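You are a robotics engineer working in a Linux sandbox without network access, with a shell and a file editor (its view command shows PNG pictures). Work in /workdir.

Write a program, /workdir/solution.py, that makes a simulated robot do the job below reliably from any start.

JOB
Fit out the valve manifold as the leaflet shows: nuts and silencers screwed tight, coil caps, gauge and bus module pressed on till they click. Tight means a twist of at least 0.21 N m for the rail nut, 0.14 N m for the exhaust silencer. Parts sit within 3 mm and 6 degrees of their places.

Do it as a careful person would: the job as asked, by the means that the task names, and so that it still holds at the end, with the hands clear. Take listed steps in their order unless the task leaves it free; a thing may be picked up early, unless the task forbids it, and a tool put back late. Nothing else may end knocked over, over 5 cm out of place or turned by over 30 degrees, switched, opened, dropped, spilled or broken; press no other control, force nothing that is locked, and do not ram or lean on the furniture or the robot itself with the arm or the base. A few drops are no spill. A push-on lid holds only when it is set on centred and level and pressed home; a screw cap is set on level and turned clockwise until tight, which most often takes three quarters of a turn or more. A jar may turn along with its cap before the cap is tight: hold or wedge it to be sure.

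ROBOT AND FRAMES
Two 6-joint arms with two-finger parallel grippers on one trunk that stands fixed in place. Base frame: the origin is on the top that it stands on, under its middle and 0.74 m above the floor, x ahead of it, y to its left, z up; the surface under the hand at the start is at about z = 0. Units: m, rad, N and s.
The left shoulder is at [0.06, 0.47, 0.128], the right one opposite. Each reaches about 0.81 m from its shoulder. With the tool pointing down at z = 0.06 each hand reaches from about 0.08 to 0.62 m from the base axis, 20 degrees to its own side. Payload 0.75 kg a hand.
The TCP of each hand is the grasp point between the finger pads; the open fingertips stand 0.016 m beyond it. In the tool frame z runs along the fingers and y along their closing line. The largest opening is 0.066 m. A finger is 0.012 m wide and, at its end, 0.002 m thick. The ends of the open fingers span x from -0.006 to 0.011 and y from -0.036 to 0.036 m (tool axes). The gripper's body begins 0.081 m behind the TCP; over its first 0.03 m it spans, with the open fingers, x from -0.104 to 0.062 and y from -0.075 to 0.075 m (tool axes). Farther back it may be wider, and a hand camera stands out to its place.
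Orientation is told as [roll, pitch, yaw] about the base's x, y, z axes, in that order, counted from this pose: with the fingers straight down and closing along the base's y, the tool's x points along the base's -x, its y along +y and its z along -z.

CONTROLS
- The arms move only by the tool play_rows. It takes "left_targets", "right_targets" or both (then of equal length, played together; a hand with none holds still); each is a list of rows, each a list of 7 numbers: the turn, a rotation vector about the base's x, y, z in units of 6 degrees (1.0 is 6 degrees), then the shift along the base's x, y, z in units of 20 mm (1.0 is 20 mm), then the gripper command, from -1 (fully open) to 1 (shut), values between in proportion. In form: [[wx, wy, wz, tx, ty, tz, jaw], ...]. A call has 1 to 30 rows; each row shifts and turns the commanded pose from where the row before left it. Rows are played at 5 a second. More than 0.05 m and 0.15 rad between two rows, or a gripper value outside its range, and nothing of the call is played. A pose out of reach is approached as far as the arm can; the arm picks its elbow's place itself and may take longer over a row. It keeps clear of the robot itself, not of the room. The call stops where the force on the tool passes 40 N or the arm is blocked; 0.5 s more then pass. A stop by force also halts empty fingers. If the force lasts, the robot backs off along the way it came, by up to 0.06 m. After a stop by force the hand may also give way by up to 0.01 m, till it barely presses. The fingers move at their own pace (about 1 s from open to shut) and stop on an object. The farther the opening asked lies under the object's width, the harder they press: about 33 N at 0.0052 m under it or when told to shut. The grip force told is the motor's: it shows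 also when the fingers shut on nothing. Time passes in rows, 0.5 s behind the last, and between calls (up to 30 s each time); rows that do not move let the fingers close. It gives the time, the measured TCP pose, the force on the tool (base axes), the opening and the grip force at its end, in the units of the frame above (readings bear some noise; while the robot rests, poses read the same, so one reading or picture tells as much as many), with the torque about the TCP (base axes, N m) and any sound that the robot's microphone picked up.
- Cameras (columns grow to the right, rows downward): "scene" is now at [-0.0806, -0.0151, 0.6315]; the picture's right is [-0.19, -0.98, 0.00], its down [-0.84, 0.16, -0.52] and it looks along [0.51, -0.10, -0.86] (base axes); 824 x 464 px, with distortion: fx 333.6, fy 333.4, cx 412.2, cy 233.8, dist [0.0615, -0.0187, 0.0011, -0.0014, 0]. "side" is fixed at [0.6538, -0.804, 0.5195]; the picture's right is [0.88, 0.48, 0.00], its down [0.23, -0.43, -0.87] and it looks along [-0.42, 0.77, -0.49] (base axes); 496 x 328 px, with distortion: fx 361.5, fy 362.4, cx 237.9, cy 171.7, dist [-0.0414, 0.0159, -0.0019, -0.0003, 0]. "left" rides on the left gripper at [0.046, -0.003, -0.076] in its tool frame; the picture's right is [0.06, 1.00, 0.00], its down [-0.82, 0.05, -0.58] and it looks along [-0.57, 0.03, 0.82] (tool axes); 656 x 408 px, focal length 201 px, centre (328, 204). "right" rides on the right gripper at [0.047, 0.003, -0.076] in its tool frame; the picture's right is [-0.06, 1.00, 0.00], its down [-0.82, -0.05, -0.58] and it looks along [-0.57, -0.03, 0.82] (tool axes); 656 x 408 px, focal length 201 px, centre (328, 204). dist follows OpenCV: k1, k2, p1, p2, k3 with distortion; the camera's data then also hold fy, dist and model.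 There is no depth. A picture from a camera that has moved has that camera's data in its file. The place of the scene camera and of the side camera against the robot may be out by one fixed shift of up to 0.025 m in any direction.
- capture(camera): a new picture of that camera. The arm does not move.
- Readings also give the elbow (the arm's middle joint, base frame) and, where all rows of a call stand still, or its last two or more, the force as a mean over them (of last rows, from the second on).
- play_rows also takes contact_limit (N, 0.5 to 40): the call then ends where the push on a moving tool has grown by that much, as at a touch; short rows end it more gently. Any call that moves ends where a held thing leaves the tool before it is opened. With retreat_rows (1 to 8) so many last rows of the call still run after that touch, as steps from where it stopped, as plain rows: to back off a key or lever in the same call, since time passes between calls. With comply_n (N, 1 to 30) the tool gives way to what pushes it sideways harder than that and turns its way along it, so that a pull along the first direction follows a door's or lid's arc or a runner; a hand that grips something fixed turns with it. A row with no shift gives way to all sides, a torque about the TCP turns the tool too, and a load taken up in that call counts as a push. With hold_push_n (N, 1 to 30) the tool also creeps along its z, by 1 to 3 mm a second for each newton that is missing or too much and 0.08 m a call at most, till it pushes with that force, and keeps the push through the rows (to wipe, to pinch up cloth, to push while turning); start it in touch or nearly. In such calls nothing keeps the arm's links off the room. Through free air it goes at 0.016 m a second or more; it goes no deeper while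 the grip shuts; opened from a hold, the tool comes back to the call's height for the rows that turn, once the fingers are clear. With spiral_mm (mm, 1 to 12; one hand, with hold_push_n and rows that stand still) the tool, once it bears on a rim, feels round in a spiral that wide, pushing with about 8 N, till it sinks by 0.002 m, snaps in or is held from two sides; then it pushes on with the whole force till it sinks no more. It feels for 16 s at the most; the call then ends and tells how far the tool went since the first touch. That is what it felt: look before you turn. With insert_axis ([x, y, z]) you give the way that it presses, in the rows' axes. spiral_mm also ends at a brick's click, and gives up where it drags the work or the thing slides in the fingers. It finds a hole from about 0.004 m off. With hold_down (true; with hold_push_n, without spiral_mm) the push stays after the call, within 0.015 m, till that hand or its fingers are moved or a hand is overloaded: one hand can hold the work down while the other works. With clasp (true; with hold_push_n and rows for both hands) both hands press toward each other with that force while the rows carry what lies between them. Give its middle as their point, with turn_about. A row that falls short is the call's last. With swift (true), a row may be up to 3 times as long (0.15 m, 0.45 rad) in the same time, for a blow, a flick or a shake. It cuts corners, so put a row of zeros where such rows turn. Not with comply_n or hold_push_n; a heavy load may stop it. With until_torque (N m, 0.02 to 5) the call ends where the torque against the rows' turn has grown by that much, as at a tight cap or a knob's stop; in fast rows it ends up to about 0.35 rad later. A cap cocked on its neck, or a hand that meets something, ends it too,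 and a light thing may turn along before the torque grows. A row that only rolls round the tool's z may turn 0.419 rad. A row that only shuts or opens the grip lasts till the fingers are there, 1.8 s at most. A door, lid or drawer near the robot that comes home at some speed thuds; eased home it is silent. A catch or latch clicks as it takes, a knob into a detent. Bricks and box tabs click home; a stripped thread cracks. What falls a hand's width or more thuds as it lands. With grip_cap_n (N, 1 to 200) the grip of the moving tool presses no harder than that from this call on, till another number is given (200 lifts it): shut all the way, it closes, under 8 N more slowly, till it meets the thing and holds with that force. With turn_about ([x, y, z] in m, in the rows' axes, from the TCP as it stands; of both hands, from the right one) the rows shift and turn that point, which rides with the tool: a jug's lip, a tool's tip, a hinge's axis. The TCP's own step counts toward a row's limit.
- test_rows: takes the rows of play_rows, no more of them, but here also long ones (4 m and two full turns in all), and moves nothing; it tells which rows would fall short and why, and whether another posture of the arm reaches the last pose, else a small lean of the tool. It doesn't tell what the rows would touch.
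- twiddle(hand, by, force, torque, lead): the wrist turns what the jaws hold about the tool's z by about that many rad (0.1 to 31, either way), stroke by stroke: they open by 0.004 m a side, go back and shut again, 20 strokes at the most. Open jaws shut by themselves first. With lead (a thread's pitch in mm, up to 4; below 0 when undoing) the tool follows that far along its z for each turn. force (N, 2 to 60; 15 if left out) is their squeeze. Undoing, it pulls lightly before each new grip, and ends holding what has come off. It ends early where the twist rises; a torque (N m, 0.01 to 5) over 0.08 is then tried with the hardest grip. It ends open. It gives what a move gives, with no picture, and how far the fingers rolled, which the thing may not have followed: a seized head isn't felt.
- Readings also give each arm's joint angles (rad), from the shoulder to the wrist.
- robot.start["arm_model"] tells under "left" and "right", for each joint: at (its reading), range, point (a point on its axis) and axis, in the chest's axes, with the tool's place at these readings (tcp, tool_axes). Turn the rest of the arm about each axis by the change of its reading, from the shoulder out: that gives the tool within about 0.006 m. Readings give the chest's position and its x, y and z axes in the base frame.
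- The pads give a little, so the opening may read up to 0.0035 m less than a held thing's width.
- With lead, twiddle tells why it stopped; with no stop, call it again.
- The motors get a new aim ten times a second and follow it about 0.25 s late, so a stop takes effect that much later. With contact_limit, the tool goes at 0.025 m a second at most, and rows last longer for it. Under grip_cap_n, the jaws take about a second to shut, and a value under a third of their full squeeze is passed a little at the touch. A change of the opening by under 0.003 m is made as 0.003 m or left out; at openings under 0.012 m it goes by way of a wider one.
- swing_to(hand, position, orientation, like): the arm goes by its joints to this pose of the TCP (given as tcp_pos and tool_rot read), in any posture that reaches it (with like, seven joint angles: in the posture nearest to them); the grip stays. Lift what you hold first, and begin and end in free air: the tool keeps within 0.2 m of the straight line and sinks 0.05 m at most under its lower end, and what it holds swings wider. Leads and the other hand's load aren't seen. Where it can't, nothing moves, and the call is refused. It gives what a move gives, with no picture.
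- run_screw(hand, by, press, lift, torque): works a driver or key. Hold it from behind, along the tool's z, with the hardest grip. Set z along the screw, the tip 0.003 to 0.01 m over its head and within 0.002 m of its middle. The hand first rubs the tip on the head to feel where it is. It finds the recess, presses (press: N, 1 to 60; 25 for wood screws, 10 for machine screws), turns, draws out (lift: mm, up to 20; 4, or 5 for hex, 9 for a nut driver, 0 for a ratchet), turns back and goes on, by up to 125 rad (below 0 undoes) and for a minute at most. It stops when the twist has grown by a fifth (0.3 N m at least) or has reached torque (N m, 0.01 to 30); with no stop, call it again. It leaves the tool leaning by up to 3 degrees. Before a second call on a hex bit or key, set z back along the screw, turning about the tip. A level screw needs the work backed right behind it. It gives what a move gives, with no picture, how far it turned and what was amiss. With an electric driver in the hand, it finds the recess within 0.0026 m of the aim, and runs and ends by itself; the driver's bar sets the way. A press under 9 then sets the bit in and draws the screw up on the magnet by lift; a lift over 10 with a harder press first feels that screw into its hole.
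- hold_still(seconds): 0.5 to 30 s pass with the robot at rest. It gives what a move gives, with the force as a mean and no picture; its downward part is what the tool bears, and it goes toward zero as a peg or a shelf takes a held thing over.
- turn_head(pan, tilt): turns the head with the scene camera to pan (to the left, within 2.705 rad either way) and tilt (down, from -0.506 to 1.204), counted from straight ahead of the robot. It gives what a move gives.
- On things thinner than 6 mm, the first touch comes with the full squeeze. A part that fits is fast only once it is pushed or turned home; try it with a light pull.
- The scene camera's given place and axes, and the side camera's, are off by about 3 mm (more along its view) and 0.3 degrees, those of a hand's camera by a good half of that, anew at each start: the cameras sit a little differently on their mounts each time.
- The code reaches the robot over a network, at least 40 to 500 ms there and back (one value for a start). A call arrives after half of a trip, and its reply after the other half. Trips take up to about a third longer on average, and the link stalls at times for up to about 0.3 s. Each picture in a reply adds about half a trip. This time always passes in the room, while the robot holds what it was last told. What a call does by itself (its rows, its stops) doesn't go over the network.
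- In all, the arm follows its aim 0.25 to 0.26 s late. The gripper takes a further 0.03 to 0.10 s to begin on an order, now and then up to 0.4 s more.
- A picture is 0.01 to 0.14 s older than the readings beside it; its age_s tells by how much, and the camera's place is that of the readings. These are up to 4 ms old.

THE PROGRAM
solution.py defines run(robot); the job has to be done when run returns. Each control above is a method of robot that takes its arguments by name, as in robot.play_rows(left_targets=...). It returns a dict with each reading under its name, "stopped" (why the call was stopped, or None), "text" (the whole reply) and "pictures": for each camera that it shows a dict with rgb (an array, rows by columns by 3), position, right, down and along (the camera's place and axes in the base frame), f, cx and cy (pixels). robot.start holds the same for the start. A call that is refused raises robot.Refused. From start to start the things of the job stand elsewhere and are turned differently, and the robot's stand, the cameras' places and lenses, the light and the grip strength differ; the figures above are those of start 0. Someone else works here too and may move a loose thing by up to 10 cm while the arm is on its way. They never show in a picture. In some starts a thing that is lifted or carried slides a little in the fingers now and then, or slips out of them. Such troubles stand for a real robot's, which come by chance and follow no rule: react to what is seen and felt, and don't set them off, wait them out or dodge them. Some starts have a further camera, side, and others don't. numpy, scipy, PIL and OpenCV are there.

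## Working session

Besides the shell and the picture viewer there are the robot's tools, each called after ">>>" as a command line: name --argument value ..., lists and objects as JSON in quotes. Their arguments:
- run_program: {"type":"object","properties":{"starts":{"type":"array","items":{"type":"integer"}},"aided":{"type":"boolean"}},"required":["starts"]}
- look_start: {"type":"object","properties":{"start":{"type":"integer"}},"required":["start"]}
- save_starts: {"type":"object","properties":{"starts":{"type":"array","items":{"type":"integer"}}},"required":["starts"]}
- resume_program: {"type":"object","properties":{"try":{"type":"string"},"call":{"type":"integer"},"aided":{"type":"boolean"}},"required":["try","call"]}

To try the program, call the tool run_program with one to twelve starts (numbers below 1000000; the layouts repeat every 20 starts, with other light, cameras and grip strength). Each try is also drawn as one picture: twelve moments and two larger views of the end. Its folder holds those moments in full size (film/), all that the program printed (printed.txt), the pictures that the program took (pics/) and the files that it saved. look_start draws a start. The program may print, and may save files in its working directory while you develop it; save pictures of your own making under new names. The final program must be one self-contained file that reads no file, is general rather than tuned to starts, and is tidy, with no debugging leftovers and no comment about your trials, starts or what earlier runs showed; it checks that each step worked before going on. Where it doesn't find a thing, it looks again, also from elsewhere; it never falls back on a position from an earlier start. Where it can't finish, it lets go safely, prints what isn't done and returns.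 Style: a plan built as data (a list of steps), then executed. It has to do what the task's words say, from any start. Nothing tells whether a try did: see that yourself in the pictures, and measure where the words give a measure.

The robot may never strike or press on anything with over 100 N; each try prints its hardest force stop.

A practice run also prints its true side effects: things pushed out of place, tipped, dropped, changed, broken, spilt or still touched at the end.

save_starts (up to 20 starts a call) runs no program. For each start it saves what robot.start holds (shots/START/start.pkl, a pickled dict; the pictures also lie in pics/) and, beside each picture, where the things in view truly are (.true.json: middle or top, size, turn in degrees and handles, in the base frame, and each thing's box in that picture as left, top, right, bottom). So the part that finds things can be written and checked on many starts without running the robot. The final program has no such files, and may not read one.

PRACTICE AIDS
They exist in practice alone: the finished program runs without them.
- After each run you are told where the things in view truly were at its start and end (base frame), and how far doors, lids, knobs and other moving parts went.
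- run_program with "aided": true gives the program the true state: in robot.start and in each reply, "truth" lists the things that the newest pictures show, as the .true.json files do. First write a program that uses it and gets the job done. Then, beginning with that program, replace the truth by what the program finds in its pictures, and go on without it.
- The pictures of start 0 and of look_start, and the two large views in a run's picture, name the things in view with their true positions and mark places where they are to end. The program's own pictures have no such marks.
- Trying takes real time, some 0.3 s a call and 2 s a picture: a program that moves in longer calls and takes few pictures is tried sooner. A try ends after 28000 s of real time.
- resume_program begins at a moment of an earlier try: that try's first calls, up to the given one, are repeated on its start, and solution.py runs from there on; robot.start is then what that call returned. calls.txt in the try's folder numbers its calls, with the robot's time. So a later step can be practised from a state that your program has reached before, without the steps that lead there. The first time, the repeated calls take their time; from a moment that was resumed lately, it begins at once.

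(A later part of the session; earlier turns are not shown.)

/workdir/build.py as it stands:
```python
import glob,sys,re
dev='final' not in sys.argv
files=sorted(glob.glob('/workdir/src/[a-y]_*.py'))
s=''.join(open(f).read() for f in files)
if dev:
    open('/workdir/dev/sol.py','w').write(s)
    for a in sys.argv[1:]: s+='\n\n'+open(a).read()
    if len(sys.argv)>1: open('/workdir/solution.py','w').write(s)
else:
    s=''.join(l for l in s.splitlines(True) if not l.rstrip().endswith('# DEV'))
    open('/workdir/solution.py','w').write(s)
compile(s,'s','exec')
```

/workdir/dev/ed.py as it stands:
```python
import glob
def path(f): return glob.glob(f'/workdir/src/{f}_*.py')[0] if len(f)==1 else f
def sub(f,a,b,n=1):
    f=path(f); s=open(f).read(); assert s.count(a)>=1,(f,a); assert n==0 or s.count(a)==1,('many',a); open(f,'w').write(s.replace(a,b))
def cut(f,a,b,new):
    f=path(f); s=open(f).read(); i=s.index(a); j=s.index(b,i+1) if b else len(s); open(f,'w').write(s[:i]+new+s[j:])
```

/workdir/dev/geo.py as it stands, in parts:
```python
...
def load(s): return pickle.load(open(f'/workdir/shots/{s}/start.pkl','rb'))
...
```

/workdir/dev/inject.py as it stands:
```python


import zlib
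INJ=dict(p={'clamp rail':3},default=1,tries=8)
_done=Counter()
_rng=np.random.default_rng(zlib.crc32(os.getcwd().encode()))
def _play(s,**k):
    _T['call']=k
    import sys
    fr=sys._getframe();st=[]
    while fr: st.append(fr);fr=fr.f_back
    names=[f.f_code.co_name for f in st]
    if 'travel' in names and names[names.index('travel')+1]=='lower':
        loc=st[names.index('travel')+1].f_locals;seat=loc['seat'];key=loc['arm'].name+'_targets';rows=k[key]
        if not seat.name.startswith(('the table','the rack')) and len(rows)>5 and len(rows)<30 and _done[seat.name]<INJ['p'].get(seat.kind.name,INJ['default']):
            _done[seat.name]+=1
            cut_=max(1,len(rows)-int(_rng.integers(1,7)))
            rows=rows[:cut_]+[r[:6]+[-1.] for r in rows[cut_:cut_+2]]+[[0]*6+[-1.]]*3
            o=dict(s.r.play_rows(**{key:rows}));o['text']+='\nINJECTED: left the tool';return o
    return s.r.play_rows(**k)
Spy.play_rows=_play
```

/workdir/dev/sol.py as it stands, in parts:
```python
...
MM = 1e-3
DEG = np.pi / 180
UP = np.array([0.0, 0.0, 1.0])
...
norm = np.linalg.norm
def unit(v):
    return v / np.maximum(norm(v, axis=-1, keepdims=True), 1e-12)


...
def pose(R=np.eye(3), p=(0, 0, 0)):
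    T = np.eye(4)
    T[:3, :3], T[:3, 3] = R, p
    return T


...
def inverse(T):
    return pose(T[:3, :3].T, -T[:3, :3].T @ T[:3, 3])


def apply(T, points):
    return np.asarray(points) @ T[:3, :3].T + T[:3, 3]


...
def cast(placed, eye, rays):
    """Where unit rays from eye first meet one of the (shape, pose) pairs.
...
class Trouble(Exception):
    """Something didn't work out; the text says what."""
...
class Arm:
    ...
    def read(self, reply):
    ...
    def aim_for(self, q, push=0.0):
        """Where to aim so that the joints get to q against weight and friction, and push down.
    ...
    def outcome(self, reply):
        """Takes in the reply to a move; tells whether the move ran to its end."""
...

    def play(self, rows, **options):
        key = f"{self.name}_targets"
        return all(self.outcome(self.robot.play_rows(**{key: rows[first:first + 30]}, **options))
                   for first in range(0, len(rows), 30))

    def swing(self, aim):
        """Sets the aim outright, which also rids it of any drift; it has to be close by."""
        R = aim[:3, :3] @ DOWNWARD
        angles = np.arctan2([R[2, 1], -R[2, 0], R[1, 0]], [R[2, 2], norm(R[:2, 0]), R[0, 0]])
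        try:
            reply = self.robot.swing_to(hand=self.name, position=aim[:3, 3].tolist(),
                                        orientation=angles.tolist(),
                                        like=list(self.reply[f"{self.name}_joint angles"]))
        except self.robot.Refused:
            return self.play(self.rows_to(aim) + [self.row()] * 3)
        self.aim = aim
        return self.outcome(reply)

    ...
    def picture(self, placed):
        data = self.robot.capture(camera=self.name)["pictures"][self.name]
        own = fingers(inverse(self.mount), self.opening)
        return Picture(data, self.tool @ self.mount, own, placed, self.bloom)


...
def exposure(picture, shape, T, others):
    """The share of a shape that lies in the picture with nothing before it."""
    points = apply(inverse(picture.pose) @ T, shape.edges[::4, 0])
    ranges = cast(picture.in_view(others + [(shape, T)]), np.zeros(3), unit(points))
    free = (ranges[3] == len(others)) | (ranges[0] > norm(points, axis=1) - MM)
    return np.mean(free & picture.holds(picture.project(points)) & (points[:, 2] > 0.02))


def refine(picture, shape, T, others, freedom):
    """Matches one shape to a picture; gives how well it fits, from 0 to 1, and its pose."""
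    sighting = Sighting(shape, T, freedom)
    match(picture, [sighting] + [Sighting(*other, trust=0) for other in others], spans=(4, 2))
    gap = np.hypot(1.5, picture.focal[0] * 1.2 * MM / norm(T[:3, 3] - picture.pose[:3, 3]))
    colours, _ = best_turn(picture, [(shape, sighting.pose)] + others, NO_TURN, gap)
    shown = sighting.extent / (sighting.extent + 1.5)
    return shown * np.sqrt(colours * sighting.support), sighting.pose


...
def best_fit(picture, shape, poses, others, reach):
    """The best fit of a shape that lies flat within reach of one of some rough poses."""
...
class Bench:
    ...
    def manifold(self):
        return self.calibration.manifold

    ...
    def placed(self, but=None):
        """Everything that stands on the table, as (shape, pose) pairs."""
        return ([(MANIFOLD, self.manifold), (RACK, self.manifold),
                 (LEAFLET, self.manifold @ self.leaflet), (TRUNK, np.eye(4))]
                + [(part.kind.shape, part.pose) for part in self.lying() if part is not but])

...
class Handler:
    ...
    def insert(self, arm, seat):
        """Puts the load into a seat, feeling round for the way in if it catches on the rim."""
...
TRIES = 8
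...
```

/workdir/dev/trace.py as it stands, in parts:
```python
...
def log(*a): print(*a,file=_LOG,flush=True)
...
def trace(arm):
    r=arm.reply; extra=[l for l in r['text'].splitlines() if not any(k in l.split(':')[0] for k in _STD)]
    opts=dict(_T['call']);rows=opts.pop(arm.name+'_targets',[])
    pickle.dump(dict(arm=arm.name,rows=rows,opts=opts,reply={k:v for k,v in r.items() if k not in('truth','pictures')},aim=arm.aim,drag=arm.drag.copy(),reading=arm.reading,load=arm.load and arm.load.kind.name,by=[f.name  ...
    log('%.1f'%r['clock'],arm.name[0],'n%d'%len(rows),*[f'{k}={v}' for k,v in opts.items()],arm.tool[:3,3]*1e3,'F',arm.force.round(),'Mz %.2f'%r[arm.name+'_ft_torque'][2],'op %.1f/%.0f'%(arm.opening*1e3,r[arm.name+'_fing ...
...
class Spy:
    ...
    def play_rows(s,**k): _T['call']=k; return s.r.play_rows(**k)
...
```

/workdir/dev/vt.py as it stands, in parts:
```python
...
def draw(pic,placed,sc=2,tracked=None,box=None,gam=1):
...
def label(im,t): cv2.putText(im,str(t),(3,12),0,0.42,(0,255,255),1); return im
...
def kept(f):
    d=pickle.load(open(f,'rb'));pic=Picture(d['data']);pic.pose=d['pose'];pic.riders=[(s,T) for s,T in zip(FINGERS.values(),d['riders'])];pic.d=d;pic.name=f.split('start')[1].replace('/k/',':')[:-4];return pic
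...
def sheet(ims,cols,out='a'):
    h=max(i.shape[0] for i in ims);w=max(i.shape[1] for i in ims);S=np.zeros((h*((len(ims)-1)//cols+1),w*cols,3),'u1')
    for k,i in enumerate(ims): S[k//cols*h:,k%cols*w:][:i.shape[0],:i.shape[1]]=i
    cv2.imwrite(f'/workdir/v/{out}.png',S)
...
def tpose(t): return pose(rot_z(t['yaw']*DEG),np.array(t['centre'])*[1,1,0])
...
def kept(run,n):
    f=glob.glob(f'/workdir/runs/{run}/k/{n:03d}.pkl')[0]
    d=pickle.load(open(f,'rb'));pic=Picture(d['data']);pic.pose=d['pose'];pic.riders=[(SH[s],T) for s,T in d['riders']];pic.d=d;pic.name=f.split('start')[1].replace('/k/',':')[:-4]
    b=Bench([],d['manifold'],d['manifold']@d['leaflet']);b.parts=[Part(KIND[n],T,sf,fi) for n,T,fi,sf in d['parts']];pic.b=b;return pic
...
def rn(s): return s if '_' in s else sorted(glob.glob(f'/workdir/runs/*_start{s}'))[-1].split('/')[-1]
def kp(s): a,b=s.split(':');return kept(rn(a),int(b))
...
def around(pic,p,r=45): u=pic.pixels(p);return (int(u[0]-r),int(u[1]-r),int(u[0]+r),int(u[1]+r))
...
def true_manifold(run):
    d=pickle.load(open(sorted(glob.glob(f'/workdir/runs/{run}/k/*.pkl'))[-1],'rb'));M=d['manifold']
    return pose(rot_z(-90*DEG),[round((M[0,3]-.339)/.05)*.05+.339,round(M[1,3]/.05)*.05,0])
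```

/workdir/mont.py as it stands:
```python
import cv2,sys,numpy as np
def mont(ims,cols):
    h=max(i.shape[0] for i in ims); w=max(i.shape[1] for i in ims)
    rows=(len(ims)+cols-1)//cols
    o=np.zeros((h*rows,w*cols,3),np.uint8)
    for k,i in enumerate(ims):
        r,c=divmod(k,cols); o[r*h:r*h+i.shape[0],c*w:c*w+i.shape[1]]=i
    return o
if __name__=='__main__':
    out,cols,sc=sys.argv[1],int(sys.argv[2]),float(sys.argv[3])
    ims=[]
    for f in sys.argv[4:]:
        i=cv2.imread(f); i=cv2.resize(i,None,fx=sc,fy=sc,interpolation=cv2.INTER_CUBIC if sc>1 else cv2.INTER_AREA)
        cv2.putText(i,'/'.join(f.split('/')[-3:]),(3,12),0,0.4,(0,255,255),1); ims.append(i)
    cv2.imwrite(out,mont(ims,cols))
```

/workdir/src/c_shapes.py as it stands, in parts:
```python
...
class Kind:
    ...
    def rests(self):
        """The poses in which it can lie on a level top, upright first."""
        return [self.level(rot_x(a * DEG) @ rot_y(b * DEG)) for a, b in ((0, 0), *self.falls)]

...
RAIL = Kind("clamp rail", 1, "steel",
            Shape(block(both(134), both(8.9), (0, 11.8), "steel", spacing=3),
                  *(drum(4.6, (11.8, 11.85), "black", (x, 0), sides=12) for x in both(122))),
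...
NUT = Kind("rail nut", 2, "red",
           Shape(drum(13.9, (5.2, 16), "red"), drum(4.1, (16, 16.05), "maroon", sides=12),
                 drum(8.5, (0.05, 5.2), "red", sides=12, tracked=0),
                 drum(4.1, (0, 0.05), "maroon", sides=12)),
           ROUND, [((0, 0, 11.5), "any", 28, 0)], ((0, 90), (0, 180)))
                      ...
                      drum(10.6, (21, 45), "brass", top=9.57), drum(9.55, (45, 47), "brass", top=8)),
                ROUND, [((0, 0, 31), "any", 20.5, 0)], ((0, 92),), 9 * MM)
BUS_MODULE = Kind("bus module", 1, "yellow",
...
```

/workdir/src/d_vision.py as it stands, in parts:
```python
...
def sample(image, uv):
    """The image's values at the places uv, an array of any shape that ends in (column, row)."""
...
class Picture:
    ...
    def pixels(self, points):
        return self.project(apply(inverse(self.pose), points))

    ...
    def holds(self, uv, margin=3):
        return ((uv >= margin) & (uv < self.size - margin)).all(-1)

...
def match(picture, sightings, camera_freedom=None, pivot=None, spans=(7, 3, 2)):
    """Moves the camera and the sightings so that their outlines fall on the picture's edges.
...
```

View /workdir/v/a.png

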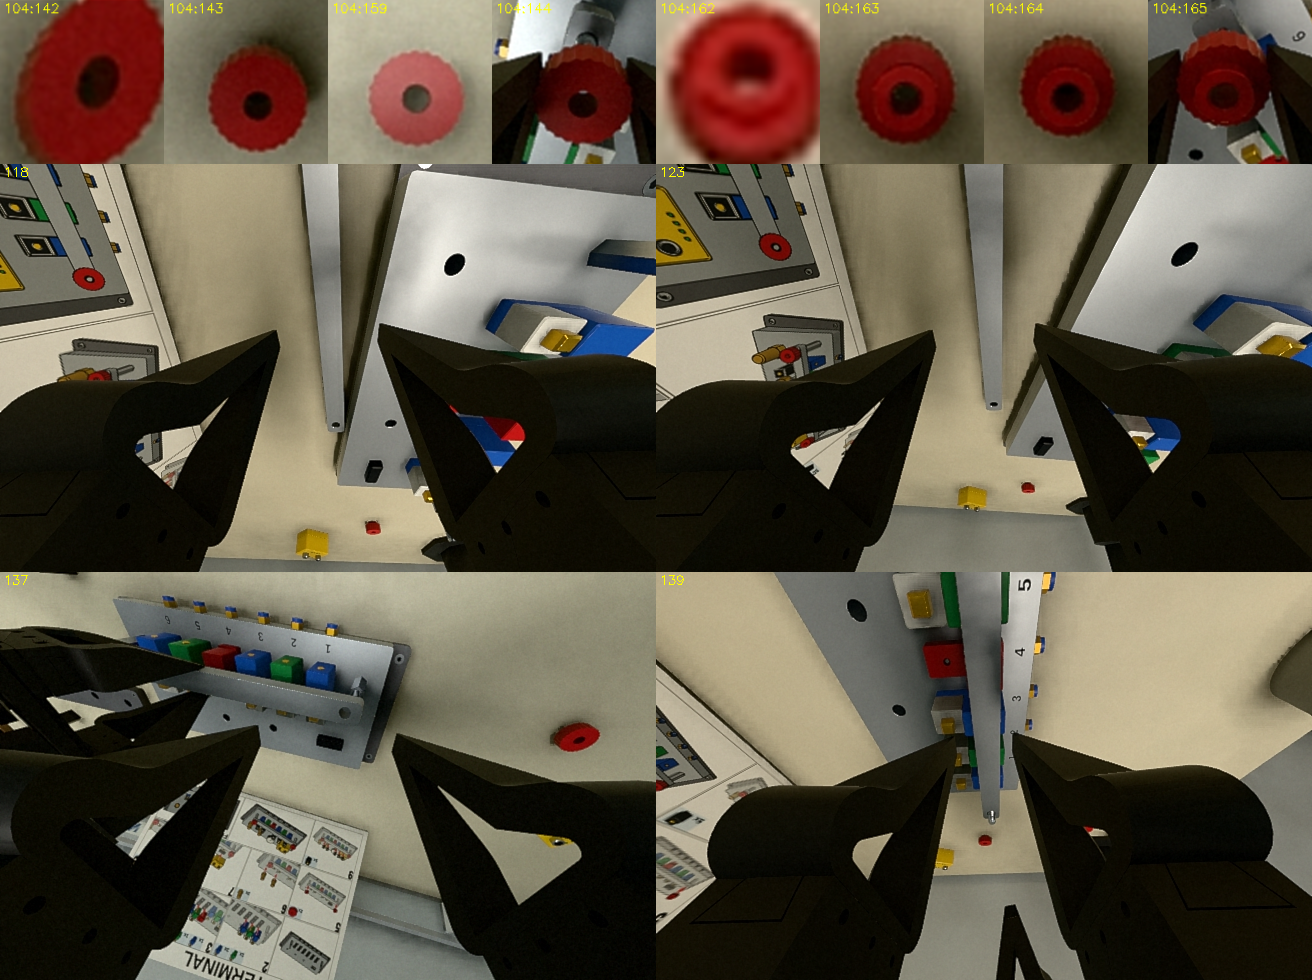

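```bash
cd /workdir/dev && export OMP_NUM_THREADS=1 && cat > t50.py <<'E'
from vt import *
from multiprocessing import Pool
def ring(pic,T):
    a=np.arange(0,360,10)*DEG;r=np.arange(6,12.1,.5)*MM
    P=np.stack([np.outer(np.cos(a),r),np.outer(np.sin(a),r),np.full((36,len(r)),.016)],-1)
    v=sample(pic.tones,pic.pixels(apply(T,P)))[...,2]
    v=v-np.linspace(v[:,0],v[:,-1],len(r)).T
    return np.median(np.ptp(v,axis=1))
def one(f):
    d=pickle.load(open(f,'rb'));out=[]
    if 'tool' not in d or d['load']: return out
    for t in d['truth'] or []:
        if t['name']=='rail nut' and t['centre'][2]<.01 and norm(d['pose'][:3,3]-t['centre'])<.26:
            pic=kept(f);T=tpose(t);T[2,3]=pic.b.manifold[2,3]
            o=[x for i,x in enumerate(pic.b.placed()) if i<4 or norm((apply(x[1],x[0].middle)-T[:3,3])[:2])>.022]
            if exposure(pic,NUT.shape,T,o)<.7: continue
            u=best_fit(pic,NUT.shape,[T@NUT.rests[0]],o,.02);v=best_fit(pic,NUT.shape,[T@NUT.rests[2]],o,.02)
            e=pic.pose[:3,3]-T[:3,3]
            out.append((t['tilt'],u[0],v[0],ring(pic,u[1]),norm(e),np.degrees(np.arccos(e[2]/norm(e))),pic.name))
    return out
if __name__=='__main__':
  with Pool(2) as P: R=sum(P.map(one,sorted(glob.glob('/workdir/runs/02[1-9]_*/k/*.pkl'))),[])
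  for r in R:
    if r[0]>90: print(np.array(r[:6]),r[6])
  a=np.array([r[1:6] for r in R if r[0]<5]);print(len(a),'margin',np.percentile(a[:,0]-a[:,1],[0,5,25,50]),'ring',np.percentile(a[:,2],[50,90,97,100]))
  for r in sorted([r for r in R if r[0]<5],key=lambda r:-r[3])[:5]: print(np.array(r[:6]),r[6])
E
python t50.py
```

```text
[180.     0.92   0.84   0.15   0.18  13.47] 104:163
[180.     0.89   0.93   0.17   0.16  17.27] 104:164
103 margin [-0.06  0.    0.07  0.1 ] ring [0.03 0.05 0.09 0.12]
[ 0.    0.54  0.59  0.12  0.22 49.73] 39:012
[ 0.    0.84  0.73  0.11  0.26 53.67] 92:012
[ 0.    0.88  0.75  0.1   0.25 52.57] 92:019
[ 0.    0.93  0.87  0.09  0.26 35.45] 33:002
[ 0.    0.48  0.48  0.08  0.26 55.55] 39:022
```

```bash
cd /workdir/dev && export OMP_NUM_THREADS=1 && cat > t51.py <<'E'
from vt import *
ims=[]
for grp in (['29:65','29:67','30:82','104:117','104:118'],['104:120','104:121','104:122','104:125','104:126','104:129','104:130','104:131']):
  c=[]
  for a in grp:
    pic=kp(a);t=[t for t in pic.d['truth'] if t['name']=='clamp rail'][0];T=pic.b.manifold@inverse(true_manifold(rn(a.split(':')[0])))@tpose(t)
    for x in (-.122,.122):
        p=apply(T,[x,0,.012]);q=apply(inverse(pic.pose),p)
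        if pic.holds(pic.pixels(p),10) and cast(pic.riders,np.zeros(3),unit(q)[None])[3][0]<0: c.append((q[2],pic,p))
  for d,pic,p in sorted(c,key=lambda c:c[0])[:6]:
    r=int(201*.022/d);ims.append(label(draw(pic,[],100/r,box=around(pic,p,r)),pic.name))
sheet(ims,6)
E
python t51.py
```

```text
(no output)
```

View /workdir/v/a.png

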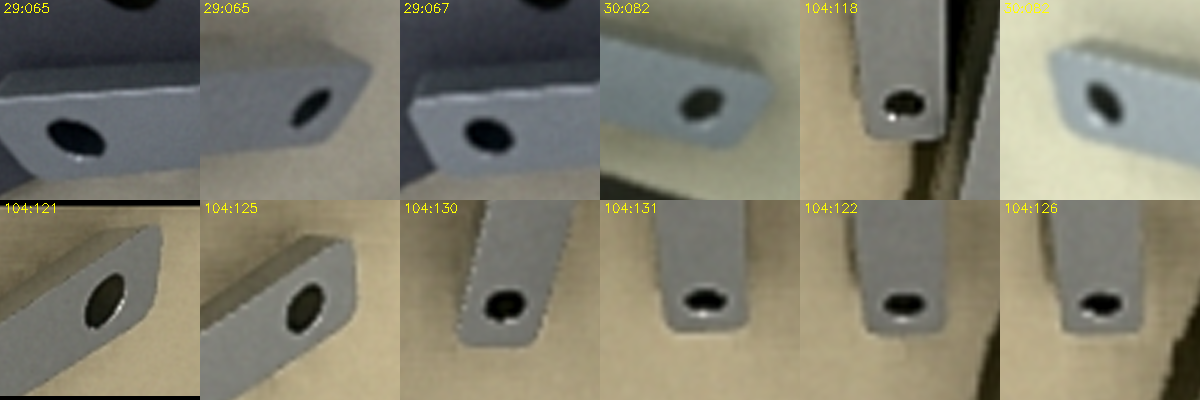

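```bash
cd /workdir && cat > dev/drops.py <<'E'
import re,glob,sys,pickle,numpy as np
# drops.py RUN : for each step with a slip: where the part lay, and what it took
for d in sorted(glob.glob('/workdir/runs/%s*'%sys.argv[1])):
    L=open(d+'/log.txt').read().split('=====')[1:];t=0;out=[];cur=None
    for s in L:
        name=s.split('\n')[0].strip();ts=re.findall(r'^(\d+\.\d) ',s,re.M);t1=float(ts[-1]) if ts else t
        tr=re.findall('TROUBLE (.*)',s);pics=[int(x) for x in re.findall(r'  pic (\d+)',s)]
        if cur:
            cur['pics']+=pics;cur['picks']+=s.count('pick miss')
            if not tr or 'slipped' in tr[0]: cur['t']=t1-cur['t'];cur['ok']=1;cur=None
            else: cur['tr'].append(' '.join(tr[0].split()[-3:]))
        if tr and 'slipped' in tr[0]:
            cur=dict(kind=re.match('the (.*) slipped',tr[0])[1],t=t1,pics=[],picks=0,tr=[],ok=0,inj='INJECTED' in s,before=pics[-1] if pics else None);out.append(cur)
        t=t1
    print(d.split('/')[-1],'%.0f s'%t,'cpu',re.findall(r'cpu (\d+)',''.join(L))[-1])
    for c in out:
        where=''
        for n in c['pics'][:6]:
            k=pickle.load(open(d+'/k/%03d.pkl'%n,'rb'));kn=[T[:3,3] for m,T,_,_ in pickle.load(open(d+'/k/%03d.pkl'%c['pics'][0],'rb'))['parts'] if m==c['kind']]
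            u=[x for x in k['truth'] or [] if x['name']==c['kind'] and all(np.hypot(*(p-x['centre'])[:2])>.02 for p in kn)]
            if u: p=(np.linalg.inv(k['manifold'])@np.r_[u[0]['centre'],1])*1e3;where='%4.0f %4.0f z%2.0f tilt %3d'%(p[0],p[1],u[0]['centre'][2]*1e3,u[0]['tilt']);break
        if len(sys.argv)>2 or c['tr'] or not c['ok'] or c['t']>150 or where and int(where[11:13])>20:
            print('  ',c['kind'][-11:],'' if c['inj'] else 'REAL',where,'ok %.0fs'%c['t'] if c['ok'] else 'FAIL','pics',c['pics'][:1],len(c['pics']),'picks',c['picks'],*c['tr'],sep=' ')
    print('   drops',len(out))
E
python dev/drops.py 022 all
```

```text
022_start104 3929 s cpu 189
   blue valve  -107   -3 z42 tilt 106 ok 121s pics [13] 13 picks 2
   green valve   -45 -131 z10 tilt  90 ok 62s pics [27] 9 picks 1
   nking plate    25  -25 z41 tilt 104 ok 150s pics [49] 19 picks 3
   green valve    56 -123 z10 tilt  90 ok 98s pics [79] 15 picks 2 in the fingers
   blue valve    31 -169 z10 tilt  90 ok 108s pics [100] 15 picks 1
   clamp rail    64  128 z 6 tilt 180 ok 50s pics [119] 5 picks 1
   clamp rail    62  130 z 6 tilt 180 ok 48s pics [124] 4 picks 1
   clamp rail    26  108 z 6 tilt 180 ok 88s pics [128] 12 picks 1
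   rail nut  -232  -36 z 8 tilt   0 ok 43s pics [141] 8 picks 1
   rail nut     6 -154 z 8 tilt 180 ok 79s pics [160] 14 picks 1
   drops 10
```

```bash
cd /workdir && cat > /tmp/e3.py <<'E'
import sys; sys.path.insert(0,'dev')
from ed import *
sub('c','"steel", spacing=3)','"steel", cut=1.2, spacing=3)')
sub('c','((0, 92),), 9 * MM','((0, 92), (0, 180)), 9 * MM')
sub('f','''def refine(picture''','''def ringed(picture, T):
    """How clearly, from 0 to 1, the flat top of a nut at T shows a ring, as its underside would."""
    angles, radii = np.arange(0, 360, 10) * DEG, np.linspace(6, 12, 13) * MM
    points = np.c_[np.cos(angles), np.sin(angles), 0 * angles][:, None] * radii[:, None]
    shade = sample(picture.tones, picture.pixels(apply(T, points + NUT.shape.high * UP)))[..., 2]
    bumps = np.ptp(shade - np.linspace(shade[:, 0], shade[:, -1], len(radii)).T, axis=1)
    eye = apply(inverse(T), picture.pose[:3, 3])
    return np.clip(np.median(bumps) / 0.06 - 1, 0, 1) * (norm(eye) < min(0.26, 1.4 * eye[2]))


def refine(picture''')
sub('f','''    shown = sighting.extent / (sighting.extent + 1.5)
    return shown * np.sqrt(colours * sighting.support), sighting.pose''','''    score = np.sqrt(colours * sighting.support) * sighting.extent / (sighting.extent + 1.5)
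    if shape is NUT.shape:
        score -= 0.2 * ringed(picture, sighting.pose)
    return score, sighting.pose''')
cut('e','    def play(self','    def swing(','''    def play(self, rows, **options):
        key, batches = f"{self.name}_targets", [rows[k:k + 30] for k in range(0, len(rows), 30)]
        try:
            return all(self.outcome(self.robot.play_rows(**{key: batch}, **options))
                       for batch in batches)
        except self.robot.Refused as refusal:
            self.aim = self.aim_for(self.joints)
            raise Trouble(f"a move was refused: {refusal}") from refusal

''')
sub('dev/inject.py','''            cut_=max(1,len(rows)-int(_rng.integers(1,7)))
            rows=rows[:cut_]+[r[:6]+[-1.] for r in rows[cut_:cut_+2]]+[[0]*6+[-1.]]*3
''','''            rest=norm(np.cumsum(np.array(rows)[::-1,3:5],0)[::-1],axis=1)*.02
            cut_=max(1,int((rest>_rng.uniform(0,.07)).sum()))
            rows=(rows[:cut_]+[r[:6]+[-1.] for r in rows[cut_:cut_+1]]+[[0]*6+[-1.]]*3)[:30]
''')
sub('dev/inject.py',"len(rows)<30","len(rows)<28")
sub('dev/inject.py',"_done=Counter()","_done=Counter();TRIES=6")
E
python /tmp/e3.py; export OMP_NUM_THREADS=1; python build.py dev/trace.py dev/inject.py && cd dev && python t50.py
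```

```text
[180.     0.72   0.84   0.15   0.18  13.47] 104:163
[180.     0.69   0.93   0.17   0.16  17.27] 104:164
103 margin [-0.06  0.    0.07  0.1 ] ring [0.03 0.05 0.09 0.12]
[ 0.    0.54  0.59  0.12  0.22 49.73] 39:012
[ 0.    0.84  0.73  0.11  0.26 53.67] 92:012
[ 0.    0.88  0.75  0.1   0.25 52.57] 92:019
[ 0.    0.93  0.87  0.09  0.26 35.45] 33:002
[ 0.    0.48  0.48  0.08  0.26 55.55] 39:022
```

```bash
cd /workdir && cat >> dev/inject.py <<'E'
_attempt=attempt
def attempt(fitter,*a):
    if max(arm.reply['clock'] for arm in fitter.arms)>2700: return False
    return _attempt(fitter,*a)
def print(*a): log('PRINT',*a)
E
export OMP_NUM_THREADS=1; python build.py dev/trace.py dev/inject.py
```

```text
(no output)
```

>>> run_program --starts '[101,103,107,108,113,114]' --aided true

```text
start 101: the program crashed; ended at 0 s after 0 calls; force stops 0; side effects: none; picture: runs/023_start101/film.png
truly, at the start (base frame, m): blue valve middle [0.167, 0.024, 0.019], turned 86.0 degrees; green valve middle [0.293, 0.204, 0.019], turned -66.0 degrees; blue valve middle [0.17, 0.113, 0.019], turned 71.0 degrees; blanking plate middle [0.381, 0.373, 0.017], turned -33.0 degrees; green valve middle [0.438, 0.242, 0.019], turned -129.0 degrees; blue valve middle [0.257, 0.385, 0.019], turned -11.0 degrees; clamp rail middle [0.439, 0.01, 0.006], turned -90.0 degrees; coil cap middle [0.222, -0.277, 0.013], turned -168.0 degrees; coil cap middle [0.511, -0.106, 0.013], turned 15.0 degrees; coil cap middle [0.392, -0.179, 0.013], turned -168.0 degrees; coil cap middle [0.343, -0.364, 0.013], turned 95.0 degrees; coil cap middle [0.244, -0.217, 0.013], turned -163.0 degrees; rail nut middle [0.496, 0.014, 0.008], turned 37.0 degrees; rail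 nut middle [0.643, 0.254, 0.008], turned -145.0 degrees; exhaust silencer middle [0.205, -0.099, 0.024], turned -158.0 degrees; exhaust silencer middle [0.223, -0.348, 0.024], turned -26.0 degrees
truly, at the end (base frame, m): blue valve middle [0.167, 0.024, 0.019], turned 86.0 degrees; green valve middle [0.293, 0.204, 0.019], turned -66.0 degrees; blue valve middle [0.17, 0.113, 0.019], turned 71.0 degrees; blanking plate middle [0.381, 0.373, 0.017], turned -33.0 degrees; green valve middle [0.438, 0.242, 0.019], turned -129.0 degrees; blue valve middle [0.257, 0.385, 0.019], turned -11.0 degrees; clamp rail middle [0.439, 0.01, 0.006], turned -90.0 degrees; coil cap middle [0.222, -0.277, 0.013], turned -168.0 degrees; coil cap middle [0.511, -0.106, 0.013], turned 15.0 degrees; coil cap middle [0.392, -0.179, 0.013], turned -168.0 degrees; coil cap middle [0.343, -0.364, 0.013], turned 95.0 degrees; coil cap middle [0.244, -0.217, 0.013], turned -163.0 degrees; rail nut middle [0.496, 0.014, 0.008], turned 37.0 degrees; rail nut middle [0.643, 0.254, 0.008], turned -145.0 degrees; exhaust silencer middle [0.205, -0.099, 0.024], turned -158.0 degrees; exhaust silencer middle [0.223, -0.348, 0.024], turned -26.0 degrees
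Traceback (most recent call last):
  File "solution.py", line 2261, in run
    if attempt(fitter, *step):
       ~~~~~~~^^^^^^^^^^^^^^^
  File "solution.py", line 2330, in attempt
    return _attempt(fitter,*a)
  File "solution.py", line 2242, in attempt
    log('=====', describe((action, *seats)))  # DEV
    ~~~^^^^^^^^^^^^^^^^^^^^^^^^^^^^^^^^^^^^^
  File "solution.py", line 2273, in log
    def log(*a): print(*a,file=_LOG,flush=True)
                 ~~~~~^^^^^^^^^^^^^^^^^^^^^^^^^
TypeError: print() got an unexpected keyword argument 'file'

start 103: the program crashed; ended at 0 s after 0 calls; force stops 0; side effects: none; picture: runs/023_start103/film.png
truly, at the start (base frame, m): blue valve middle [0.13, -0.028, 0.019], turned -140.0 degrees; green valve middle [0.47, 0.143, 0.019], turned 168.0 degrees; blue valve middle [0.31, 0.238, 0.019], turned 15.0 degrees; blanking plate middle [0.423, 0.36, 0.017], turned -79.0 degrees; green valve middle [0.251, 0.245, 0.019], turned 174.0 degrees; blue valve middle [0.416, 0.234, 0.019], turned 92.0 degrees; clamp rail middle [0.419, 0.054, 0.006], turned -93.0 degrees; coil cap middle [0.455, -0.212, 0.013], turned -100.0 degrees; coil cap middle [0.185, -0.108, 0.013], turned -1.0 degrees; coil cap middle [0.262, -0.29, 0.013], turned 60.0 degrees; coil cap middle [0.039, -0.301, 0.013], turned 127.0 degrees; coil cap middle [0.376, -0.062, 0.013], turned -123.0 degrees; rail nut middle [0.132, 0.113, 0.008], turned -173.0 degrees; rail nut middle [0.052, 0.143, 0.008], turned 33.0 degrees; exhaust silencer middle [0.122, -0.212, 0.024], turned -50.0 degrees; exhaust silencer middle [0.213, -0.328, 0.024], turned 140.0 degrees
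truly, at the end (base frame, m): blue valve middle [0.13, -0.028, 0.019], turned -140.0 degrees; green valve middle [0.47, 0.143, 0.019], turned 168.0 degrees; blue valve middle [0.31, 0.238, 0.019], turned 15.0 degrees; blanking plate middle [0.423, 0.36, 0.017], turned -79.0 degrees; green valve middle [0.251, 0.245, 0.019], turned 174.0 degrees; blue valve middle [0.416, 0.234, 0.019], turned 92.0 degrees; clamp rail middle [0.419, 0.054, 0.006], turned -93.0 degrees; coil cap middle [0.455, -0.212, 0.013], turned -100.0 degrees; coil cap middle [0.185, -0.108, 0.013], turned -1.0 degrees; coil cap middle [0.262, -0.29, 0.013], turned 60.0 degrees; coil cap middle [0.039, -0.301, 0.013], turned 127.0 degrees; coil cap middle [0.376, -0.062, 0.013], turned -123.0 degrees; rail nut middle [0.132, 0.113, 0.008], turned -173.0 degrees; rail nut middle [0.052, 0.143, 0.008], turned 33.0 degrees; exhaust silencer middle [0.122, -0.212, 0.024], turned -50.0 degrees; exhaust silencer middle [0.213, -0.328, 0.024], turned 140.0 degrees
Traceback (most recent call last):
  File "solution.py", line 2261, in run
    if attempt(fitter, *step):
       ~~~~~~~^^^^^^^^^^^^^^^
  File "solution.py", line 2330, in attempt
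    return _attempt(fitter,*a)
  File "solution.py", line 2242, in attempt
    log('=====', describe((action, *seats)))  # DEV
    ~~~^^^^^^^^^^^^^^^^^^^^^^^^^^^^^^^^^^^^^
  File "solution.py", line 2273, in log
    def log(*a): print(*a,file=_LOG,flush=True)
                 ~~~~~^^^^^^^^^^^^^^^^^^^^^^^^^
TypeError: print() got an unexpected keyword argument 'file'

start 107: the program crashed; ended at 0 s after 0 calls; force stops 0; side effects: none; picture: runs/023_start107/film.png
truly, at the start (base frame, m): blue valve middle [0.591, 0.283, 0.019], turned 12.0 degrees; green valve middle [0.252, 0.364, 0.019], turned 145.0 degrees; blue valve middle [0.251, 0.426, 0.019], turned -82.0 degrees; blanking plate middle [0.264, 0.261, 0.017], turned 140.0 degrees; green valve middle [0.446, 0.311, 0.019], turned 139.0 degrees; blue valve middle [0.091, 0.288, 0.019], turned -153.0 degrees; clamp rail middle [0.468, 0.047, 0.006], turned -96.0 degrees; coil cap middle [0.185, -0.209, 0.013], turned 57.0 degrees; coil cap middle [0.358, -0.246, 0.013], turned 138.0 degrees; coil cap middle [0.238, -0.155, 0.013], turned 39.0 degrees; coil cap middle [0.254, -0.258, 0.013], turned -60.0 degrees; coil cap middle [0.348, -0.333, 0.013], turned -13.0 degrees; rail nut middle [0.26, 0.201, 0.008], turned -69.0 degrees; rail nut middle [0.328, 0.428, 0.008], turned 61.0 degrees; exhaust silencer middle [0.447, -0.313, 0.024], turned -77.0 degrees; exhaust silencer middle [0.238, -0.417, 0.024], turned -146.0 degrees
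truly, at the end (base frame, m): blue valve middle [0.591, 0.283, 0.019], turned 12.0 degrees; green valve middle [0.252, 0.364, 0.019], turned 145.0 degrees; blue valve middle [0.251, 0.426, 0.019], turned -82.0 degrees; blanking plate middle [0.264, 0.261, 0.017], turned 140.0 degrees; green valve middle [0.446, 0.311, 0.019], turned 139.0 degrees; blue valve middle [0.091, 0.288, 0.019], turned -153.0 degrees; clamp rail middle [0.468, 0.047, 0.006], turned -96.0 degrees; coil cap middle [0.185, -0.209, 0.013], turned 57.0 degrees; coil cap middle [0.358, -0.246, 0.013], turned 138.0 degrees; coil cap middle [0.238, -0.155, 0.013], turned 39.0 degrees; coil cap middle [0.254, -0.258, 0.013], turned -60.0 degrees; coil cap middle [0.348, -0.333, 0.013], turned -13.0 degrees; rail nut middle [0.26, 0.201, 0.008], turned -69.0 degrees; rail nut middle [0.328, 0.428, 0.008], turned 61.0 degrees; exhaust silencer middle [0.447, -0.313, 0.024], turned -77.0 degrees; exhaust silencer middle [0.238, -0.417, 0.024], turned -146.0 degrees
Traceback (most recent call last):
  File "solution.py", line 2261, in run
    if attempt(fitter, *step):
       ~~~~~~~^^^^^^^^^^^^^^^
  File "solution.py", line 2330, in attempt
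    return _attempt(fitter,*a)
  File "solution.py", line 2242, in attempt
    log('=====', describe((action, *seats)))  # DEV
    ~~~^^^^^^^^^^^^^^^^^^^^^^^^^^^^^^^^^^^^^
  File "solution.py", line 2273, in log
    def log(*a): print(*a,file=_LOG,flush=True)
                 ~~~~~^^^^^^^^^^^^^^^^^^^^^^^^^
TypeError: print() got an unexpected keyword argument 'file'

start 108: the program crashed; ended at 0 s after 0 calls; force stops 0; side effects: none; picture: runs/023_start108/film.png
truly, at the start (base frame, m): blue valve middle [0.343, 0.363, 0.019], turned -36.0 degrees; green valve middle [0.097, 0.315, 0.019], turned 142.0 degrees; blue valve middle [0.101, 0.091, 0.019], turned 174.0 degrees; blanking plate middle [0.093, 0.22, 0.017], turned 146.0 degrees; green valve middle [0.189, 0.042, 0.019], turned -25.0 degrees; blue valve middle [0.268, 0.191, 0.019], turned -173.0 degrees; clamp rail middle [0.515, -0.041, 0.006], turned 84.0 degrees; coil cap middle [0.183, -0.536, 0.013], turned 10.0 degrees; coil cap middle [0.436, -0.348, 0.013], turned 148.0 degrees; coil cap middle [0.306, -0.312, 0.013], turned 58.0 degrees; coil cap middle [0.191, -0.094, 0.013], turned -40.0 degrees; coil cap middle [0.318, -0.385, 0.013], turned -17.0 degrees; rail nut middle [0.433, -0.006, 0.008], turned 53.0 degrees; rail nut middle [0.517, 0.193, 0.008], turned 9.0 degrees; exhaust silencer middle [0.364, -0.602, 0.024], turned -4.0 degrees; exhaust silencer middle [0.219, -0.361, 0.024], turned -139.0 degrees
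truly, at the end (base frame, m): blue valve middle [0.343, 0.363, 0.019], turned -36.0 degrees; green valve middle [0.097, 0.315, 0.019], turned 142.0 degrees; blue valve middle [0.101, 0.091, 0.019], turned 174.0 degrees; blanking plate middle [0.093, 0.22, 0.017], turned 146.0 degrees; green valve middle [0.189, 0.042, 0.019], turned -25.0 degrees; blue valve middle [0.268, 0.191, 0.019], turned -173.0 degrees; clamp rail middle [0.515, -0.041, 0.006], turned 84.0 degrees; coil cap middle [0.183, -0.536, 0.013], turned 10.0 degrees; coil cap middle [0.436, -0.348, 0.013], turned 148.0 degrees; coil cap middle [0.306, -0.312, 0.013], turned 58.0 degrees; coil cap middle [0.191, -0.094, 0.013], turned -40.0 degrees; coil cap middle [0.318, -0.385, 0.013], turned -17.0 degrees; rail nut middle [0.433, -0.006, 0.008], turned 53.0 degrees; rail nut middle [0.517, 0.193, 0.008], turned 9.0 degrees; exhaust silencer middle [0.364, -0.602, 0.024], turned -4.0 degrees; exhaust silencer middle [0.219, -0.361, 0.024], turned -139.0 degrees
Traceback (most recent call last):
  File "solution.py", line 2261, in run
    if attempt(fitter, *step):
       ~~~~~~~^^^^^^^^^^^^^^^
  File "solution.py", line 2330, in attempt
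    return _attempt(fitter,*a)
  File "solution.py", line 2242, in attempt
    log('=====', describe((action, *seats)))  # DEV
    ~~~^^^^^^^^^^^^^^^^^^^^^^^^^^^^^^^^^^^^^
  File "solution.py", line 2273, in log
    def log(*a): print(*a,file=_LOG,flush=True)
                 ~~~~~^^^^^^^^^^^^^^^^^^^^^^^^^
TypeError: print() got an unexpected keyword argument 'file'

start 113: the program crashed; ended at 0 s after 0 calls; force stops 0; side effects: none; picture: runs/023_start113/film.png
truly, at the start (base frame, m): blue valve middle [0.096, 0.037, 0.019], turned 124.0 degrees; green valve middle [0.166, 0.213, 0.019], turned 122.0 degrees; blue valve middle [0.301, 0.278, 0.019], turned 138.0 degrees; blanking plate middle [0.247, 0.434, 0.017], turned -108.0 degrees; green valve middle [0.34, 0.37, 0.019], turned 1.0 degrees; blue valve middle [0.164, 0.292, 0.019], turned -55.0 degrees; clamp rail middle [0.439, -0.065, 0.006], turned -81.0 degrees; coil cap middle [0.456, -0.35, 0.013], turned -103.0 degrees; coil cap middle [0.239, -0.261, 0.013], turned -171.0 degrees; coil cap middle [0.167, -0.375, 0.013], turned 55.0 degrees; coil cap middle [0.158, -0.163, 0.013], turned 79.0 degrees; coil cap middle [0.419, -0.246, 0.013], turned -76.0 degrees; rail nut middle [0.34, 0.19, 0.008], turned 48.0 degrees; rail nut middle [0.208, 0.353, 0.008], turned -99.0 degrees; exhaust silencer middle [0.1, -0.186, 0.024], turned -20.0 degrees; exhaust silencer middle [0.197, 0.007, 0.024], turned -81.0 degrees
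truly, at the end (base frame, m): blue valve middle [0.096, 0.037, 0.019], turned 124.0 degrees; green valve middle [0.166, 0.213, 0.019], turned 122.0 degrees; blue valve middle [0.301, 0.278, 0.019], turned 138.0 degrees; blanking plate middle [0.247, 0.434, 0.017], turned -108.0 degrees; green valve middle [0.34, 0.37, 0.019], turned 1.0 degrees; blue valve middle [0.164, 0.292, 0.019], turned -55.0 degrees; clamp rail middle [0.439, -0.065, 0.006], turned -81.0 degrees; coil cap middle [0.456, -0.35, 0.013], turned -103.0 degrees; coil cap middle [0.239, -0.261, 0.013], turned -171.0 degrees; coil cap middle [0.167, -0.375, 0.013], turned 55.0 degrees; coil cap middle [0.158, -0.163, 0.013], turned 79.0 degrees; coil cap middle [0.419, -0.246, 0.013], turned -76.0 degrees; rail nut middle [0.34, 0.19, 0.008], turned 48.0 degrees; rail nut middle [0.208, 0.353, 0.008], turned -99.0 degrees; exhaust silencer middle [0.1, -0.186, 0.024], turned -20.0 degrees; exhaust silencer middle [0.197, 0.007, 0.024], turned -81.0 degrees
Traceback (most recent call last):
  File "solution.py", line 2261, in run
    if attempt(fitter, *step):
       ~~~~~~~^^^^^^^^^^^^^^^
  File "solution.py", line 2330, in attempt
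    return _attempt(fitter,*a)
  File "solution.py", line 2242, in attempt
    log('=====', describe((action, *seats)))  # DEV
    ~~~^^^^^^^^^^^^^^^^^^^^^^^^^^^^^^^^^^^^^
  File "solution.py", line 2273, in log
    def log(*a): print(*a,file=_LOG,flush=True)
                 ~~~~~^^^^^^^^^^^^^^^^^^^^^^^^^
TypeError: print() got an unexpected keyword argument 'file'

start 114: the program crashed; ended at 0 s after 0 calls; force stops 0; side effects: none; picture: runs/023_start114/film.png
truly, at the start (base frame, m): blue valve middle [0.174, 0.137, 0.019], turned -147.0 degrees; green valve middle [0.461, 0.264, 0.019], turned 164.0 degrees; blue valve middle [0.252, 0.418, 0.019], turned 154.0 degrees; blanking plate middle [0.402, 0.384, 0.017], turned -14.0 degrees; green valve middle [0.574, 0.326, 0.019], turned 83.0 degrees; blue valve middle [0.309, 0.226, 0.019], turned 103.0 degrees; clamp rail middle [0.452, 0.036, 0.006], turned -103.0 degrees; coil cap middle [0.504, -0.142, 0.013], turned -135.0 degrees; coil cap middle [0.482, -0.318, 0.013], turned -171.0 degrees; coil cap middle [0.454, -0.174, 0.013], turned -82.0 degrees; coil cap middle [0.475, -0.393, 0.013], turned -16.0 degrees; coil cap middle [0.361, -0.357, 0.013], turned 31.0 degrees; rail nut middle [0.465, 0.365, 0.008], turned 26.0 degrees; rail nut middle [0.235, 0.244, 0.008], turned 45.0 degrees; exhaust silencer middle [0.263, -0.21, 0.024], turned 33.0 degrees; exhaust silencer middle [0.117, -0.156, 0.024], turned 169.0 degrees
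truly, at the end (base frame, m): blue valve middle [0.174, 0.137, 0.019], turned -147.0 degrees; green valve middle [0.461, 0.264, 0.019], turned 164.0 degrees; blue valve middle [0.252, 0.418, 0.019], turned 154.0 degrees; blanking plate middle [0.402, 0.384, 0.017], turned -14.0 degrees; green valve middle [0.574, 0.326, 0.019], turned 83.0 degrees; blue valve middle [0.309, 0.226, 0.019], turned 103.0 degrees; clamp rail middle [0.452, 0.036, 0.006], turned -103.0 degrees; coil cap middle [0.504, -0.142, 0.013], turned -135.0 degrees; coil cap middle [0.482, -0.318, 0.013], turned -171.0 degrees; coil cap middle [0.454, -0.174, 0.013], turned -82.0 degrees; coil cap middle [0.475, -0.393, 0.013], turned -16.0 degrees; coil cap middle [0.361, -0.357, 0.013], turned 31.0 degrees; rail nut middle [0.465, 0.365, 0.008], turned 26.0 degrees; rail nut middle [0.235, 0.244, 0.008], turned 45.0 degrees; exhaust silencer middle [0.263, -0.21, 0.024], turned 33.0 degrees; exhaust silencer middle [0.117, -0.156, 0.024], turned 169.0 degrees
Traceback (most recent call last):
  File "solution.py", line 2261, in run
    if attempt(fitter, *step):
       ~~~~~~~^^^^^^^^^^^^^^^
  File "solution.py", line 2330, in attempt
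    return _attempt(fitter,*a)
  File "solution.py", line 2242, in attempt
    log('=====', describe((action, *seats)))  # DEV
    ~~~^^^^^^^^^^^^^^^^^^^^^^^^^^^^^^^^^^^^^
  File "solution.py", line 2273, in log
    def log(*a): print(*a,file=_LOG,flush=True)
                 ~~~~~^^^^^^^^^^^^^^^^^^^^^^^^^
TypeError: print() got an unexpected keyword argument 'file'
```

```bash
cd /workdir && sed -i "s/^def print(\*a): log('PRINT',\*a)/import builtins\ndef print(*a,**k): builtins.print(*a,file=_LOG,flush=True)/" dev/inject.py && cat > dev/smoke.py <<'E'
import runpy,pickle,os,glob,tempfile
S=pickle.load(open(sorted(glob.glob('/workdir/shots/*/start.pkl'))[0],'rb'));S.setdefault('text','');S.setdefault('stopped',None)
class Stop(BaseException): pass
class R:
    class Refused(Exception): pass
    start=S;n=0
    def call(s,**k):
        s.n+=1
        if s.n>45: raise Stop
        return S
    play_rows=swing_to=capture=turn_head=call
os.chdir(tempfile.mkdtemp())
try: runpy.run_path('/workdir/solution.py')['run'](R());print('smoke ended')
except Stop: print('smoke ok')
E
export OMP_NUM_THREADS=1; python build.py dev/trace.py dev/inject.py && python dev/smoke.py
```

```text
smoke ok
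```

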